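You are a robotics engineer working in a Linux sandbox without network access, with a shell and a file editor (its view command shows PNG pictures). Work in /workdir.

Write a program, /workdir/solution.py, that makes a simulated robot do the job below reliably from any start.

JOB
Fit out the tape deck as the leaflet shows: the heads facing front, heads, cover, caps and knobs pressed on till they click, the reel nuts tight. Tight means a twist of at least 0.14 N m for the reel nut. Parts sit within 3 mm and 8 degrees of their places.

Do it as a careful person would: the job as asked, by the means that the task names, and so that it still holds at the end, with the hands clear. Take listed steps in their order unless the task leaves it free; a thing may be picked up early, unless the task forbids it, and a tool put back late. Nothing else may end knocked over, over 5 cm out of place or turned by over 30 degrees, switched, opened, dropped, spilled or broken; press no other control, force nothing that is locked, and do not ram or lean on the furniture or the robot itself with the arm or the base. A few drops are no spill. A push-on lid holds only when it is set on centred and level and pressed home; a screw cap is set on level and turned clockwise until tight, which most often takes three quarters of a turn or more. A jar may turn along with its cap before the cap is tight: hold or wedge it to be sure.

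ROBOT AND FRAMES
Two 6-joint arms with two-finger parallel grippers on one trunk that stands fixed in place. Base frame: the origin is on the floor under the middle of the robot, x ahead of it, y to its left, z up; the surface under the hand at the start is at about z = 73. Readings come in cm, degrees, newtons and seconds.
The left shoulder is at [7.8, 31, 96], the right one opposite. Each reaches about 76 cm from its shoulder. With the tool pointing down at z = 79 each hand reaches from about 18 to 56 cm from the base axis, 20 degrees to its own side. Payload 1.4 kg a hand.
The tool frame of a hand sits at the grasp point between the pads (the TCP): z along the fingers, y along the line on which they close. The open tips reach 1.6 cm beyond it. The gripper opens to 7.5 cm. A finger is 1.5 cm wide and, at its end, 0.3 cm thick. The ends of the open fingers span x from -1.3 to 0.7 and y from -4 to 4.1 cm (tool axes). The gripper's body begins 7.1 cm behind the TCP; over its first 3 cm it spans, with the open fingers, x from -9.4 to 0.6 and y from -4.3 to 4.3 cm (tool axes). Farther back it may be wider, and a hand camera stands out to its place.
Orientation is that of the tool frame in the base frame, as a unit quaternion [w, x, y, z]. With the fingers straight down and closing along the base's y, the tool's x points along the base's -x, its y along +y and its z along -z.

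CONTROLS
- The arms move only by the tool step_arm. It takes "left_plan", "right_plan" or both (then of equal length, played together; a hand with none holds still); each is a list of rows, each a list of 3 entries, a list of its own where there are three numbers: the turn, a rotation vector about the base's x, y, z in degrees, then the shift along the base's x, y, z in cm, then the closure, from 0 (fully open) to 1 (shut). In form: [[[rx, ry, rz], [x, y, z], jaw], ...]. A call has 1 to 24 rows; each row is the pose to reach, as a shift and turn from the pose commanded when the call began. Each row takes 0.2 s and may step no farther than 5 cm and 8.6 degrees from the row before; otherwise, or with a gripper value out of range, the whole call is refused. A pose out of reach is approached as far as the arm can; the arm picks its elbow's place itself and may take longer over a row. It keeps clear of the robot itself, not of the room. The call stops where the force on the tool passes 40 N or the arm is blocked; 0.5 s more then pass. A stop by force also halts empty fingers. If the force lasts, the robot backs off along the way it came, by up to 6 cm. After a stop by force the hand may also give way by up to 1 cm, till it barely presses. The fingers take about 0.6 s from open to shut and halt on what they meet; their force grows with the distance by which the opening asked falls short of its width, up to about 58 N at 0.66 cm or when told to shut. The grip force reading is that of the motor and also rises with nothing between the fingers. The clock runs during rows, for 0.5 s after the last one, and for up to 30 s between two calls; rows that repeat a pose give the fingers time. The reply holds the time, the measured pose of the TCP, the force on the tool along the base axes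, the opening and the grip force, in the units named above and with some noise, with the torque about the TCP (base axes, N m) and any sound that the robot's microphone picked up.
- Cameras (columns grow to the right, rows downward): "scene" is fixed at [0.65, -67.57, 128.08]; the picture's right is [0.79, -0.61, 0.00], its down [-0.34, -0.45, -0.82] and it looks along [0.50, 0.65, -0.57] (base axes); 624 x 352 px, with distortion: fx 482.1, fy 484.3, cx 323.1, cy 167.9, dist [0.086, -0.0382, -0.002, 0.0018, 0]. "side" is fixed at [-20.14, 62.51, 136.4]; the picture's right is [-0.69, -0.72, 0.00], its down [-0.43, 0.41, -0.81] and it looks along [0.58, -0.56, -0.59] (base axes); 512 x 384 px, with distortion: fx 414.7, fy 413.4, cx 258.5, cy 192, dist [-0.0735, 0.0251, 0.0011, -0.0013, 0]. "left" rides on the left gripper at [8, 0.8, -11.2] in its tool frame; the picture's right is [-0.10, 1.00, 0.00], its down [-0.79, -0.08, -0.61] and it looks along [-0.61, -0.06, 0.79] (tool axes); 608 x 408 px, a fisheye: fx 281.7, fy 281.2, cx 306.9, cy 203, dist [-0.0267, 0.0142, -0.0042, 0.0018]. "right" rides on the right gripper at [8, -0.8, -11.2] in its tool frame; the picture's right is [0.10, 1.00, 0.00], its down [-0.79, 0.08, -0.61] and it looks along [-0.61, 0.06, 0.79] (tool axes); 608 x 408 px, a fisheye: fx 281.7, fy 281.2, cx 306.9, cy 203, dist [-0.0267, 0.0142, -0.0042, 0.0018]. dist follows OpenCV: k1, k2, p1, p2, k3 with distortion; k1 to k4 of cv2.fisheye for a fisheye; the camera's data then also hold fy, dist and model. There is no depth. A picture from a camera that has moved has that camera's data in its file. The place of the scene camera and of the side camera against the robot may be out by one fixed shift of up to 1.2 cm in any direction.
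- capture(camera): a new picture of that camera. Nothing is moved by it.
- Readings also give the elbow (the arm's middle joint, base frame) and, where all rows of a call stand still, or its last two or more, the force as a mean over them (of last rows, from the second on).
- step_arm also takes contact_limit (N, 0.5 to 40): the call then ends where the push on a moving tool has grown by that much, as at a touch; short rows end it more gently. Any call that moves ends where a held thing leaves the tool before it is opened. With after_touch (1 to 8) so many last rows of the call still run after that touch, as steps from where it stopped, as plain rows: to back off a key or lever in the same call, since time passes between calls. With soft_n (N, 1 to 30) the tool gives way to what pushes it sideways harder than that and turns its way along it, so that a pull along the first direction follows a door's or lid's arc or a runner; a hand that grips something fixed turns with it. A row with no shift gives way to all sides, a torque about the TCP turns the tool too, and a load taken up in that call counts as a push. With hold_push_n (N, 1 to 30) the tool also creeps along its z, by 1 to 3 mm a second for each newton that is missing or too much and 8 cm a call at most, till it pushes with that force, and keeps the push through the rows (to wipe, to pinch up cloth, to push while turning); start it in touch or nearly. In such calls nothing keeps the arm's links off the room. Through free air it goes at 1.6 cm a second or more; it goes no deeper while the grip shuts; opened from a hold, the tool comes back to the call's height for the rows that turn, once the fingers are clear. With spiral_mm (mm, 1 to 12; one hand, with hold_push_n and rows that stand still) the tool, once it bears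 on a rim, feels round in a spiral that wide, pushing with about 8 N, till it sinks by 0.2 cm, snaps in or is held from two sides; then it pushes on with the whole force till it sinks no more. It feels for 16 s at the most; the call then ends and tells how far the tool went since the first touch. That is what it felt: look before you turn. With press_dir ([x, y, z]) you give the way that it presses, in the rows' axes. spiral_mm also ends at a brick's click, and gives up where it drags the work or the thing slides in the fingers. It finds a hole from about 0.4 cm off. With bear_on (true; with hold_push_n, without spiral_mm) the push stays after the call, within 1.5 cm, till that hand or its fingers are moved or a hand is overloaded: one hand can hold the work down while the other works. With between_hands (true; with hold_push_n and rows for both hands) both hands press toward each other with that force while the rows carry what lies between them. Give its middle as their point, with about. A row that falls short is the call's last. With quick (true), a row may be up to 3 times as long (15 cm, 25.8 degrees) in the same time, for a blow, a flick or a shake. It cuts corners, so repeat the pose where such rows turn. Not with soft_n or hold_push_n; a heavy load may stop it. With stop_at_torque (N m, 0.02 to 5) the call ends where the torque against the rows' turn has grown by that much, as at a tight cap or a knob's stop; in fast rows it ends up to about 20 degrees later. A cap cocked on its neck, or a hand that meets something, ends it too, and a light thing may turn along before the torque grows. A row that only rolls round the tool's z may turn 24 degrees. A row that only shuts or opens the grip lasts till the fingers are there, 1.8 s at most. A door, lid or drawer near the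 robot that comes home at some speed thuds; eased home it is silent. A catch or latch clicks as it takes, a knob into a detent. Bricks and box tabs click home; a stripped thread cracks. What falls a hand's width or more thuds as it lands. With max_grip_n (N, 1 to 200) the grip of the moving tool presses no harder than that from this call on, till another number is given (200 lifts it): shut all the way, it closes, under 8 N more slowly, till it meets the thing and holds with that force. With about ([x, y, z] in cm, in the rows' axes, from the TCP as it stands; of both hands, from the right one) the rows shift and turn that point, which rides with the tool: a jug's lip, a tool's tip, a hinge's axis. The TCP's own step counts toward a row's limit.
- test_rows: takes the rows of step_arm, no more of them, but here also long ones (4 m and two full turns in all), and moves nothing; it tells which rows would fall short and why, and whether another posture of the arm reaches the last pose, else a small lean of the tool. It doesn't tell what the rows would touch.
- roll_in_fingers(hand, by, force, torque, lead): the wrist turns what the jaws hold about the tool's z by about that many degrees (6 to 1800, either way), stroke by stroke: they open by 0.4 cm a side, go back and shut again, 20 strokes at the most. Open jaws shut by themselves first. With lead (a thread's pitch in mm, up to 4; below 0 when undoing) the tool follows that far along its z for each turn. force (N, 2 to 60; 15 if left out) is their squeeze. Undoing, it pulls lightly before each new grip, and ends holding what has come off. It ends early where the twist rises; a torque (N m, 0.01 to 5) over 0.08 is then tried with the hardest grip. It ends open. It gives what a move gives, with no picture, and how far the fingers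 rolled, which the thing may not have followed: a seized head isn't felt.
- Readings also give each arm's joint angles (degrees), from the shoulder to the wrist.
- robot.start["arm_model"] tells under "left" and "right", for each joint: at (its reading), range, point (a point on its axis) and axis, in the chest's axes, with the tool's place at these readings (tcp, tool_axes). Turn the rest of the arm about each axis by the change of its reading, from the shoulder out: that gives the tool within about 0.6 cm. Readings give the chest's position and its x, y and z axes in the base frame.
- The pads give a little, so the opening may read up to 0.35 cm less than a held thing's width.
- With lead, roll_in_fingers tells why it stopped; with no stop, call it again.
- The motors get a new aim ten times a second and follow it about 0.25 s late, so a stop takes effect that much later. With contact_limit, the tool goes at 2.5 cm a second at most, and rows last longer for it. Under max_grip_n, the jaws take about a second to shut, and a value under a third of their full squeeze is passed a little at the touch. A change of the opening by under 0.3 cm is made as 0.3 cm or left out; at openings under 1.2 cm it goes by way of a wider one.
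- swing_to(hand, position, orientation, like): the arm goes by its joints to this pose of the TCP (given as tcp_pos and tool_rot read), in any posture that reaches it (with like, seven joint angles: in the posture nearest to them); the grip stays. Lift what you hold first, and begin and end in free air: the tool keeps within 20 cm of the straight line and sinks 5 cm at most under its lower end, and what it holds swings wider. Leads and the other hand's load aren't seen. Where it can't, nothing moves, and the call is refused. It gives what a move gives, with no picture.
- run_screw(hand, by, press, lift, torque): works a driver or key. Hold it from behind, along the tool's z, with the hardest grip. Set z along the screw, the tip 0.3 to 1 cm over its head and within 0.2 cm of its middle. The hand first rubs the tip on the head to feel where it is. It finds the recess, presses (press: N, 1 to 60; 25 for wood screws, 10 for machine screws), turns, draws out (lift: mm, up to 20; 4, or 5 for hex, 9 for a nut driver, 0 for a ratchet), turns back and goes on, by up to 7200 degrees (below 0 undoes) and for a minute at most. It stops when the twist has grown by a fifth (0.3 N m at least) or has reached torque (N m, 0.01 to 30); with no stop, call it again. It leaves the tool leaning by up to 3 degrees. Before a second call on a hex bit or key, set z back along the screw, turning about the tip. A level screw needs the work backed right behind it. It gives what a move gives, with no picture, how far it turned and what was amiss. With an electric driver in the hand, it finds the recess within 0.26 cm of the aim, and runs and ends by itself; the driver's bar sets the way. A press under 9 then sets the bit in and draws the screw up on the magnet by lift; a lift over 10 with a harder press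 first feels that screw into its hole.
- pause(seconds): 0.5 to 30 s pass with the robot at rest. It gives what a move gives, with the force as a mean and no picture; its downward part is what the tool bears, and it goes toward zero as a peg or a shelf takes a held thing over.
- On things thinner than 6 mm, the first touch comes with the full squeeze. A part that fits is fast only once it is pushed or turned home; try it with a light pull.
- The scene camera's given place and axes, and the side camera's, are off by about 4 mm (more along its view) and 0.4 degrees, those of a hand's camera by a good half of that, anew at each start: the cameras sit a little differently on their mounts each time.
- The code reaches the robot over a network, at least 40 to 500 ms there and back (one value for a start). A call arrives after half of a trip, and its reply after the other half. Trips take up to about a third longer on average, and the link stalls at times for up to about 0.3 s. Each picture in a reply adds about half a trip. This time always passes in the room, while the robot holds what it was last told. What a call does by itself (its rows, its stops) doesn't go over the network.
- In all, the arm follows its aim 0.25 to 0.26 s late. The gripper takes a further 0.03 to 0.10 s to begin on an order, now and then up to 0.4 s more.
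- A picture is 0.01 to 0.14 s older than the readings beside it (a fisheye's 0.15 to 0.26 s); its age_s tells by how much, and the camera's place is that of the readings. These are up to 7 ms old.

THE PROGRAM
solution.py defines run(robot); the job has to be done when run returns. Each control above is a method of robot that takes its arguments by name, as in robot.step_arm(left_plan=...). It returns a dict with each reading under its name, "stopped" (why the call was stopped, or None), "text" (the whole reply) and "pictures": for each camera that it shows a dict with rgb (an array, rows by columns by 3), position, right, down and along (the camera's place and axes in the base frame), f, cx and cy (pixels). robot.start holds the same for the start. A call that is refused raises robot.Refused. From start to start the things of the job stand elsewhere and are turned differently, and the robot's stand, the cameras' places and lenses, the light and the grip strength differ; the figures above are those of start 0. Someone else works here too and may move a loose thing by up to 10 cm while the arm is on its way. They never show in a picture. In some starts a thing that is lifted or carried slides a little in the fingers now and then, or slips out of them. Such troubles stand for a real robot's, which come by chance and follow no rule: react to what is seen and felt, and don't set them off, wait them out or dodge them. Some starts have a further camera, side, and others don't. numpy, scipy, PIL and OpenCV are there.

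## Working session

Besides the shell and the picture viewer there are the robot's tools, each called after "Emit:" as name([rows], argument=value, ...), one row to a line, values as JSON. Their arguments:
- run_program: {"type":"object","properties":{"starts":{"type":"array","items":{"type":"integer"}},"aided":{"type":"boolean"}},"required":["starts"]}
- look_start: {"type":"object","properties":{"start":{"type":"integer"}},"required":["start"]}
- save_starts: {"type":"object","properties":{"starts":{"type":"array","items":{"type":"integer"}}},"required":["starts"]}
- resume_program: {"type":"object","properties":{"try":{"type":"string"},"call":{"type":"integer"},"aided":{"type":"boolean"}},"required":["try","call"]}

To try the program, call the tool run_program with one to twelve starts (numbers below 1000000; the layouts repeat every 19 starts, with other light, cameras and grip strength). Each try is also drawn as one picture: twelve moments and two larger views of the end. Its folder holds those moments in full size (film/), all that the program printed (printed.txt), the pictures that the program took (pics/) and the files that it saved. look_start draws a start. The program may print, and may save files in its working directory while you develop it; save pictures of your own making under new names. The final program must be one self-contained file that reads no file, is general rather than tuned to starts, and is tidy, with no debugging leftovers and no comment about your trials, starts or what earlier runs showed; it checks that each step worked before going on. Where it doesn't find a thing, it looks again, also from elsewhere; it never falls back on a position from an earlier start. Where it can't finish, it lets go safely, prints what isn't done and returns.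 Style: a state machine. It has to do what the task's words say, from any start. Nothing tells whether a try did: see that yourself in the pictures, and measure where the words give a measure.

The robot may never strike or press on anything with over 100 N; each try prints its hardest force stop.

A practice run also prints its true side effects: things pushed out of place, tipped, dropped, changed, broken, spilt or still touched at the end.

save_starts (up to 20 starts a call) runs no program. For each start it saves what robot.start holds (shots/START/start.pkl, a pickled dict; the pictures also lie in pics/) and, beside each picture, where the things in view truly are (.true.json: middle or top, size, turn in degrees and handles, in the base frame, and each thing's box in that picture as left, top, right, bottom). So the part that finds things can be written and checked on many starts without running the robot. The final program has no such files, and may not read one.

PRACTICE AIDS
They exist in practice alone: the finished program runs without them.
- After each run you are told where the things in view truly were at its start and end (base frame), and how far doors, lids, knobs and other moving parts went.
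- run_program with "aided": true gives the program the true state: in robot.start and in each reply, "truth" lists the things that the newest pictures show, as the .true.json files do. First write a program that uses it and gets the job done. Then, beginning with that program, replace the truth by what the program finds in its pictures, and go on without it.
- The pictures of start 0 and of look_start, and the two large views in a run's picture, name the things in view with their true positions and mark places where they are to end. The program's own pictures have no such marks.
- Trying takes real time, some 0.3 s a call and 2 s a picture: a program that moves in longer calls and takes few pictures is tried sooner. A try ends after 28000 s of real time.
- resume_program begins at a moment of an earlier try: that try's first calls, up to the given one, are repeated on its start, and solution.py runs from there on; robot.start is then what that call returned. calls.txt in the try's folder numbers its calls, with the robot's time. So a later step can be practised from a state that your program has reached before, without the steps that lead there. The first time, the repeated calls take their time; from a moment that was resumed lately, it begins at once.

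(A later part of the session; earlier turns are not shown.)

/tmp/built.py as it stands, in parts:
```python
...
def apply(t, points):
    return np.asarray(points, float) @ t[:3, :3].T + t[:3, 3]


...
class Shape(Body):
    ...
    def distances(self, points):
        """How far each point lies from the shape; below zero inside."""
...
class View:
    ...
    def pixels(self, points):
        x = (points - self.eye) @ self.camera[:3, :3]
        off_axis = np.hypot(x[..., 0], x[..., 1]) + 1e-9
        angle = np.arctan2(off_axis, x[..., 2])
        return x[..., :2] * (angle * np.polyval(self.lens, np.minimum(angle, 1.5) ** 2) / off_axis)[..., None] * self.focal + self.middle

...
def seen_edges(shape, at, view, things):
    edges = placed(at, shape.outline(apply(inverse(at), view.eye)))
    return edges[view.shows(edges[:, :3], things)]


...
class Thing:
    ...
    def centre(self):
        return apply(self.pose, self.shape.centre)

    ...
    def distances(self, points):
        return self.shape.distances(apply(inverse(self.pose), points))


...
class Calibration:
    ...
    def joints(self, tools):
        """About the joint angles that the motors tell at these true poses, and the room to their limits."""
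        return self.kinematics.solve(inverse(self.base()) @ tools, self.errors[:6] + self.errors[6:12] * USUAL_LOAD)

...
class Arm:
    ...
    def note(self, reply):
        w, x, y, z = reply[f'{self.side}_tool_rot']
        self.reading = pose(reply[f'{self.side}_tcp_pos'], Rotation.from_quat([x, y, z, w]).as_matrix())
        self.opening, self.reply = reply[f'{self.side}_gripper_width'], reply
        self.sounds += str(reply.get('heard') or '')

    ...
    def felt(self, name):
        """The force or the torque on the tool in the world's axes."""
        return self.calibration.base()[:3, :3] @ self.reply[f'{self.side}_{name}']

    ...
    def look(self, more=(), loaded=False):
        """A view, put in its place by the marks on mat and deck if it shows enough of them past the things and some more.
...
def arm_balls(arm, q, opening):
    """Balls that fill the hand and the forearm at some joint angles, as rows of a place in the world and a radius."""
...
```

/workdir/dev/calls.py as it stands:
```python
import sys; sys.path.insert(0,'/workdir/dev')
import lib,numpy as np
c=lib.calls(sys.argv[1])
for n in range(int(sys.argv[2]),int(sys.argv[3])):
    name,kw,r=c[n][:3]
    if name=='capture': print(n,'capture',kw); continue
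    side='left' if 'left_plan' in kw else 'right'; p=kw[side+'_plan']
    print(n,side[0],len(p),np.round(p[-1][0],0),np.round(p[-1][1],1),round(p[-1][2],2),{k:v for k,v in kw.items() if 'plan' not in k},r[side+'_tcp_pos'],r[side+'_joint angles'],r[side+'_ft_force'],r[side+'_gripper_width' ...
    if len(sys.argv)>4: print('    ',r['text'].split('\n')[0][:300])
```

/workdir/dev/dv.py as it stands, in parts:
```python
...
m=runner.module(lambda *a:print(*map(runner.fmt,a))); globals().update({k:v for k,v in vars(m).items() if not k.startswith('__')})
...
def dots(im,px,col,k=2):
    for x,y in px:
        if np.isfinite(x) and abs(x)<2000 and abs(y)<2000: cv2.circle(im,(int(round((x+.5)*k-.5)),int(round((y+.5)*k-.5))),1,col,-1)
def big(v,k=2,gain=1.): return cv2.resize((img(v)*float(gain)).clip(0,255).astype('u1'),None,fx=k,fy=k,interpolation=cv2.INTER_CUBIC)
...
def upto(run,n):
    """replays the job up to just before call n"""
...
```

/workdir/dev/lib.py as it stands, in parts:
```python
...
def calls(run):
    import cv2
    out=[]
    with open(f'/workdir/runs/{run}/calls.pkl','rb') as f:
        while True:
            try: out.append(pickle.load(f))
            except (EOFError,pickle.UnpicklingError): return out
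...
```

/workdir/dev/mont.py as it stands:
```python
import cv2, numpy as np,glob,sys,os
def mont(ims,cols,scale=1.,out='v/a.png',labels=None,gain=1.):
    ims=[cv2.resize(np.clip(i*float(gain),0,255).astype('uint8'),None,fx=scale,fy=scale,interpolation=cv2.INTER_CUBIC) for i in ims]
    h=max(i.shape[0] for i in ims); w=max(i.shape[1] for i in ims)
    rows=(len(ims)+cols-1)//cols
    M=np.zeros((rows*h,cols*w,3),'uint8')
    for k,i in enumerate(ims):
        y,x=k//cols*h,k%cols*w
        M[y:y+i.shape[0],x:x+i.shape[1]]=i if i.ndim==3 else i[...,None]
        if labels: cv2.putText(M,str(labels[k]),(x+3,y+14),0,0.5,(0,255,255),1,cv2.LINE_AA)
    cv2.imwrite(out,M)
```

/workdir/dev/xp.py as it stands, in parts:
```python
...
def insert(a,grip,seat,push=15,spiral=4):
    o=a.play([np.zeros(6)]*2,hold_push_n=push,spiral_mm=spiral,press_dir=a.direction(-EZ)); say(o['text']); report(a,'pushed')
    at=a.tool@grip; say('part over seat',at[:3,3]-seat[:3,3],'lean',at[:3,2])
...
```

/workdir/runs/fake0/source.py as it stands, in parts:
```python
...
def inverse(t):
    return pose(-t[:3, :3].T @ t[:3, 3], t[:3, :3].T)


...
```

View /workdir/runs/022_start2045/film.png

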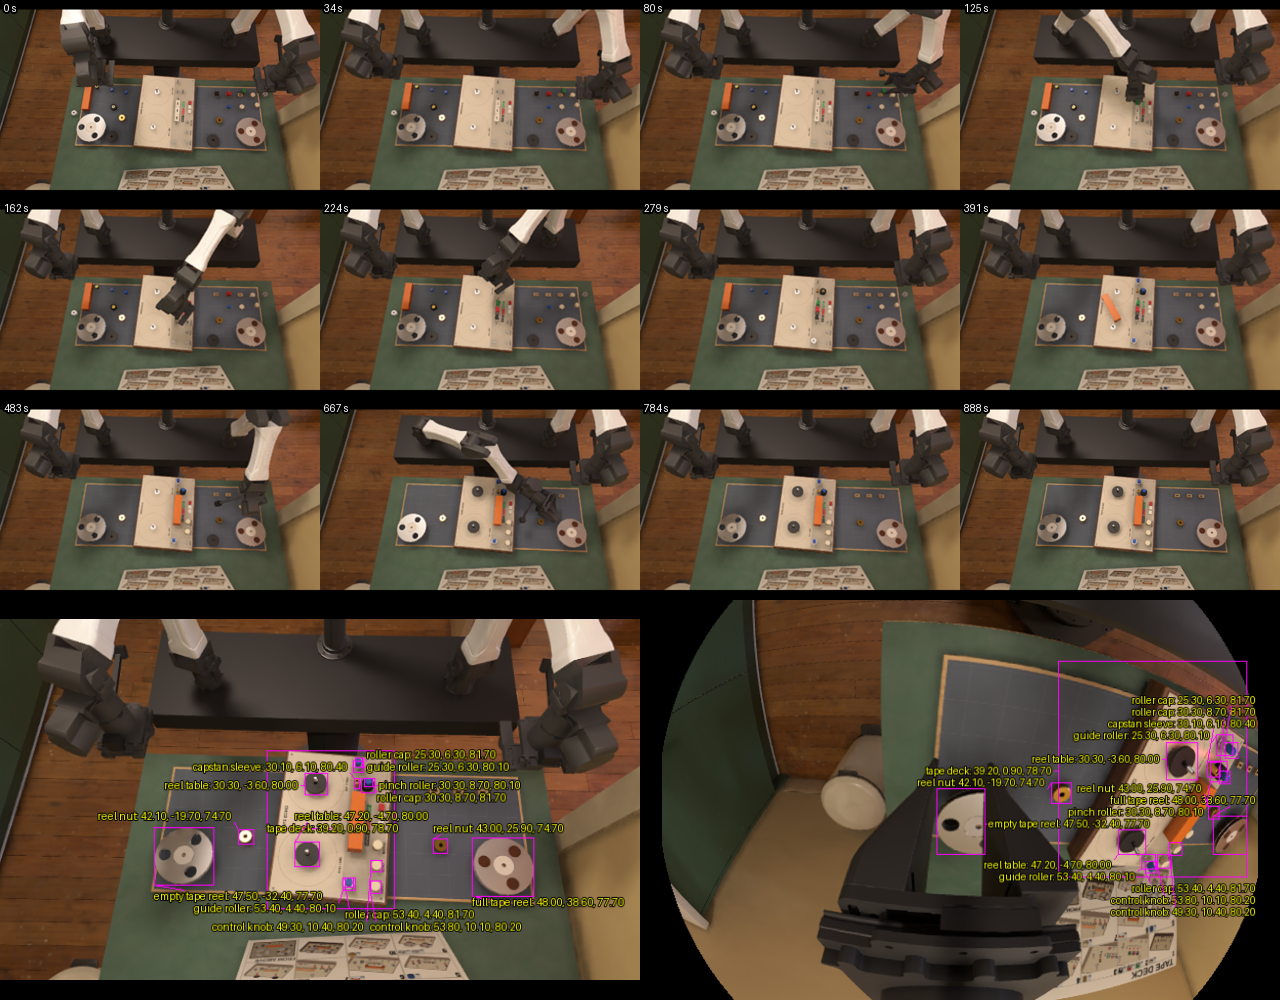

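```bash
cd /workdir; python dev/calls.py 022_start2045 403 409 | cut -c1-230;  python dev/calls.py 022_start2045 418 425 | cut -c1-230; grep -a "  down \|plan reel" runs/022_start2045/log.txt | tail -20 | cut -c1-120; cd dev; python - <<'E'
import sys; sys.path.insert(0,'/workdir/dev')
from dv import *
from PIL import Image
run='022_start2045'; c=lib.calls(run); m.note=lambda *a:None
ims=[]
for n in (404,419):
    job=upto(run,n); job.robot.n=n-1; a=job.arm; v=a.look(); im=big(v,1)[...,::-1].copy()
    for t in job.bench.parts:
        if t.centre[0]<-15: dots(im,v.pixels(seen_edges(t.shape,t.pose,v,())[:,:3]),(0,255,0),1)
    ims.append(im)
Image.fromarray(np.hstack(ims)).save('/workdir/v/a.png')
E
```

```text
403 l 15 [ 66. -38.  -1.] [-4.2 -7.  -9.4] 0.65 {} [42.79, 30.88, 82.49] [25.3, 43.2, 0.0, 121.4, -9.3, 164.9, -24.7] [0.6, -1.3, 1.8] 2.62 None None 568.3
404 capture {'camera': 'left'}
405 l 3 [0. 0. 0.] [ 0.7  1.4 -3.7] 0.65 {} [43.27, 31.92, 78.79] [23.6, 51.5, 0.0, 120.9, -22.4, 164.8, -31.1] [-9.5, -7.9, 5.2] 2.62 None None 570.1
406 l 1 [-1. -1.  0.] [0.2 0.4 0. ] 0.65 {} [43.31, 32.07, 78.62] [23.3, 51.4, 0.0, 121.3, -23.5, 164.1, -31.7] [-9.4, -14.5, 0.1] 2.62 None None 570.9
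407 l 2 [-0. -1.  0.] [0.9 1.4 0.2] 0.65 {} [44.17, 32.8, 77.76] [21.3, 51.6, 0.0, 122.2, -28.6, 159.3, -36.5] [-19.0, -24.7, 4.2] 2.66 None None 571.9
408 l 1 [0. 0. 0.] [0. 0. 0.] 0.65 {} [44.17, 32.8, 77.75] [21.3, 51.6, 0.0, 122.2, -28.6, 159.3, -36.5] [-18.9, -23.4, 4.2] 2.66 None None 572.6
418 l 18 [ 67. -37.  -1.] [ -4.3  -7.1 -12. ] 0.65 {} [43.0, 30.66, 79.68] [25.3, 49.8, 0.0, 116.2, -4.5, 165.5, -18.2] [0.4, -0.3, 2.7] 2.62 None None 598.4
419 capture {'camera': 'left'}
420 l 1 [ 0. -0.  0.] [ 0.7  1.7 -0.5] 0.65 {} [43.64, 32.45, 79.28] [22.4, 51.2, 0.0, 118.6, -17.6, 165.6, -28.2] [-1.7, -1.0, 3.2] 2.62 None None 599.6
421 l 2 [-1.  0. -0.] [ 0.8  1.1 -0.6] 0.65 {} [43.98, 33.18, 78.95] [21.2, 52.4, 0.0, 119.6, -24.6, 165.1, -34.5] [-9.2, -12.0, 4.3] 2.62 None None 600.6
422 l 1 [-1. -1.  0.] [ 0.4  0.3 -0.2] 0.65 {} [43.97, 33.57, 78.19] [20.5, 52.7, 0.0, 119.4, -23.4, 163.1, -33.9] [-13.5, -14.5, 0.7] 2.69 None None 601.6
423 l 1 [-0. -2.  0.] [ 0.4 -0.1  0.5] 0.65 {} [44.07, 33.57, 78.12] [20.4, 52.6, 0.0, 119.6, -24.2, 162.7, -33.5] [-16.5, -13.9, -2.5] 2.69 None None 602.4
424 l 1 [0. 0. 0.] [0. 0. 0.] 0.65 {} [44.09, 33.56, 78.09] [20.4, 52.6, 0.0, 119.6, -24.3, 162.6, -33.5] [-13.4, -13.5, -3.2] 2.69 None None 603.1
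 399 plan reel 10.50 ((left 1.20 h148 t14 c0.8 [-35.   8.] h101 t4 c1.6 ))
 407    down [.72 .00 -1.1] [24.6 -19.3 3.8] None
 414 plan reel 11.90 ((left 1.20 h150 t14 c0.8 [-36.   8.] h102 t4 c1.6 ))
 421    down [.32 -.41 .25] [11.9 -9.4 4.1] None
 430 plan reel 12.60 ((right 1.20 h130 t14 c0.8 [-36.   8.] h167 t2 c0.0 ))
 440    down [-.00 -.54 -1.0] [10.1 -7.6 3.3] None
 449 plan reel 13.00 ((right 1.20 h150 t14 c0.6 [-35.   8.] h172 t4 c0.2 ))
 457    down [.23 -.39 -1.1] [16.4 -11.5 5.8] None
 466 plan reel 13.80 ((left 1.20 h150 t14 c0.8 [-36.   8.] h102 t4 c1.6 ))
 474    down [.45 -.03 -.87] [13.6 -11.7 2.9] None
 481 plan reel 14.30 ((right 1.20 h130 t14 c0.8 [-35.   8.] h167 t2 c0.0 ))
 489    down [.08 -.36 -1.1] [10.7 -7.9 2.7] None
 498 plan reel 14.70 ((right 1.20 h150 t14 c0.6 [-36.   8.] h172 t4 c0.2 ))
 507    down [.42 -.16 -1.2] [16.4 -9.3 5.2] None
 516 plan reel 15.70 ((left 1.20 h150 t14 c0.8 [-36.   8.] h102 t4 c1.6 ))
 524    down [.39 -.51 -.43] [12.7 -9.9 3.9] None
 531 plan reel 15.90 ((right 1.20 h150 t14 c0.6 [-35.   8.] h172 t4 c0.2 ))
 540    down [.28 -.23 -.99] [17.6 -11.3 6.3] None
 549 plan reel 16.50 ((right 1.20 h130 t14 c0.8 [-36.   8.] h166 t2 c0.0 ))
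 558    down [-.46 -1.2 -.40] [11.0 -10.3 4.4] None
```

View /workdir/v/a.png

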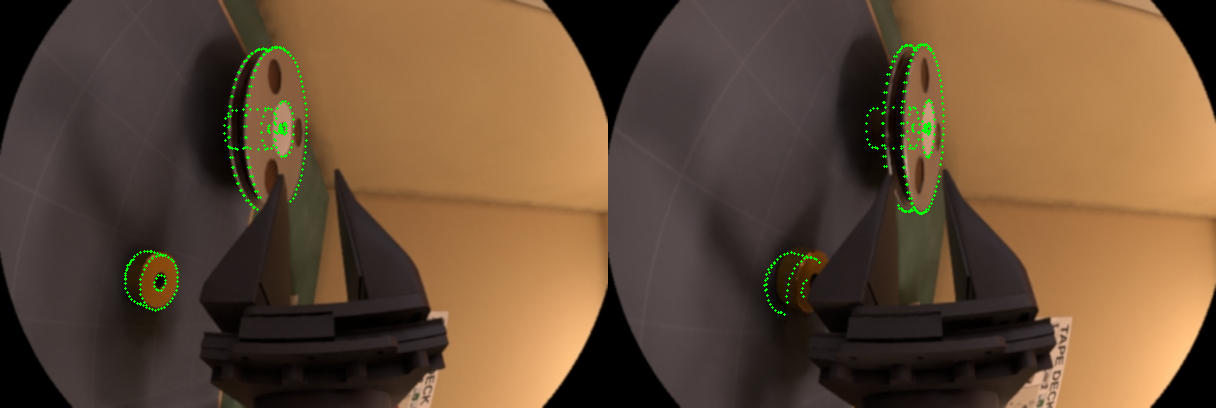

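```bash
cd /workdir/dev; grep -n "FINGER\b.*=\|FINGER_NEAR.*=\|^TIP\|def hand_at" -A1 ../src/*.py | cut -c1-220; python - <<'E'
import sys; sys.path.insert(0,'/workdir/dev')
from dv import *
run='022_start2045'; c=lib.calls(run); m.note=lambda *a:None
for n0,ns in ((404,(405,406,407)),(419,(420,421,422)),(437,(438,439,440))):
    while c[n0][0]!='capture': n0+=1
    job=upto(run,n0); job.robot.n=n0-1; a=job.arm; v=a.look(); p=job.part; T=job.leg.start.tool
    for n in ns:
        if c[n][0]=='capture': continue
        a.note(c[n][2]); t=a.tool; q=a.calibration.joints(t)[0][0]; F=arm_balls(a,q,a.opening)
        out=[]
        for th in job.bench.things+[ROOM]:
            d=th.distances(F[:,:3])-F[:,3]; k=np.argmin(d)
            if d[k]<1.0: out.append((th.name,round(d[k],2),apply(inverse(t),F[k,:3]).round(1).tolist()))
        print(n,a.felt('ft_force').round(0),a.felt('wrist_torque').round(2),'miss',(apply(t,TIP)-apply(T,TIP)).round(2),'reel in tool',apply(inverse(t),p.centre).round(1),out)
    print([ (x.name,apply(inverse(T),x.centre).round(1).tolist()) for x in job.bench.parts if x.kind is NUTS][:2], T[:3,:3].round(2).tolist())
E
```

```text
../src/e_scene.py:170:TIP = np.array([0.1, 0.0, 1.5])  # between the ends of the fingers, in the tool's frame
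../src/e_scene.py-171-# A finger's cross-sections: z, the far end of its x range, and its inner and outer face beyond the opening's edge
../src/e_scene.py:172:FINGER = [(1.55, -0.45, 0.0, 0.3), (-1.2, -2.9, 0.08, 0.8), (-5.1, -6.4, 0.25, 2.45), (-7.1, -9.4, 0.25, 2.5)]
../src/e_scene.py:173:FINGER_NEAR = 0.7
../src/e_scene.py-174-FINGER_EDGES = [((-1.19, -0.02, 0.7), (-4.14, 0.16, -2.6)), ((0.68, 2.44, -5.1), (0.66, 1.13, -1.9)),
--
../src/e_scene.py:183:def hand_at(opening, camera=False):
../src/e_scene.py-184-    """The fingers and the gripper's body in the tool's frame, if wanted with the motor and the camera on its stalk."""
405 [  8. -10.   5.] [-0.17 -0.17  0.05] miss [ 1.57 -0.92  0.05] reel in tool [0.  0.8 7.1] [('deck', 0.92, [-4.4, 0.0, -17.0]), ('reel', 0.01, [0.7, -1.3, 1.2]), ('reel nut', 0.37, [-2.5, -3.6, -7.2])]
406 [ 14. -10.  -0.] [-0.17 -0.18  0.15] miss [ 1.43 -0.87 -0.13] reel in tool [0. 1. 7.] [('reel', 0.19, [0.7, -1.3, 1.2]), ('reel nut', 0.27, [-2.5, -3.6, -7.2])]
407 [ 25. -19.   4.] [-0.69 -1.42  0.  ] miss [ 0.76 -0.   -1.08] reel in tool [0.6 1.9 5.6] [('reel', 0.12, [-0.4, 1.3, 1.5]), ('reel nut', -0.13, [-2.5, -3.6, -7.2])]
[('reel nut', [-26.0, -15.2, -44.8]), ('reel nut', [-2.0, -5.8, -7.1])] [[-0.53, -0.21, -0.83], [-0.85, 0.13, 0.51], [0.0, 0.97, -0.24]]
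420 [ 1. -2.  3.] [0.   0.06 0.02] miss [ 1.07 -0.77  0.54] reel in tool [-0.2  0.1  6.8] [('reel nut', 0.83, [-2.5, -3.6, -7.2]), ('reel', 0.07, [-0.4, -1.6, 1.5])]
421 [12. -9.  4.] [-0.11 -0.27  0.06] miss [ 0.34 -0.4   0.22] reel in tool [-0.2  0.2  5.9] [('reel nut', 0.42, [-2.5, -3.6, -7.2]), ('reel', 0.04, [-0.4, -1.3, 1.5])]
422 [ 14. -14.   0.] [-0.18 -0.08  0.19] miss [-0.03 -0.43 -0.59] reel in tool [-0.4  1.1  5.4] [('reel nut', -0.1, [-2.5, -3.6, -7.2]), ('reel', 0.23, [0.0, -1.4, -0.5])]
[('reel nut', [-24.3, -15.4, -45.6]), ('reel nut', [-1.5, -5.8, -7.3])] [[-0.5, -0.21, -0.84], [-0.87, 0.12, 0.49], [0.0, 0.97, -0.24]]
438 [ 9. -5.  4.] [ 0.06  0.1  -0.01] miss [ 0.88 -1.14  0.73] reel in tool [-0.1 -0.1  7. ] [('reel', 0.27, [-1.1, -1.3, 0.9])]
439 [ 8. -3.  3.] [ 0.03  0.04 -0.01] miss [ 0.93 -0.95  0.51] reel in tool [0.1 0.1 6.8] [('reel nut', 0.92, [-6.2, -3.6, -7.2]), ('cap', 0.94, [-7.0, 0.3, -23.5]), ('reel', 0.08, [-0.5, -1.6, 1.6])]
440 [10. -8.  3.] [ 0.01 -0.21 -0.15] miss [ 0.03 -0.51 -1.05] reel in tool [-0.4  1.6  5.5] [('reel nut', -0.19, [-6.2, -3.6, -7.2]), ('reel', 0.18, [0.7, 1.3, 1.6])]
[('reel nut', [-41.1, -12.6, -34.4]), ('reel nut', [-6.2, -5.5, -6.0])] [[-0.77, -0.16, -0.62], [-0.64, 0.19, 0.74], [0.0, 0.97, -0.24]]
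```

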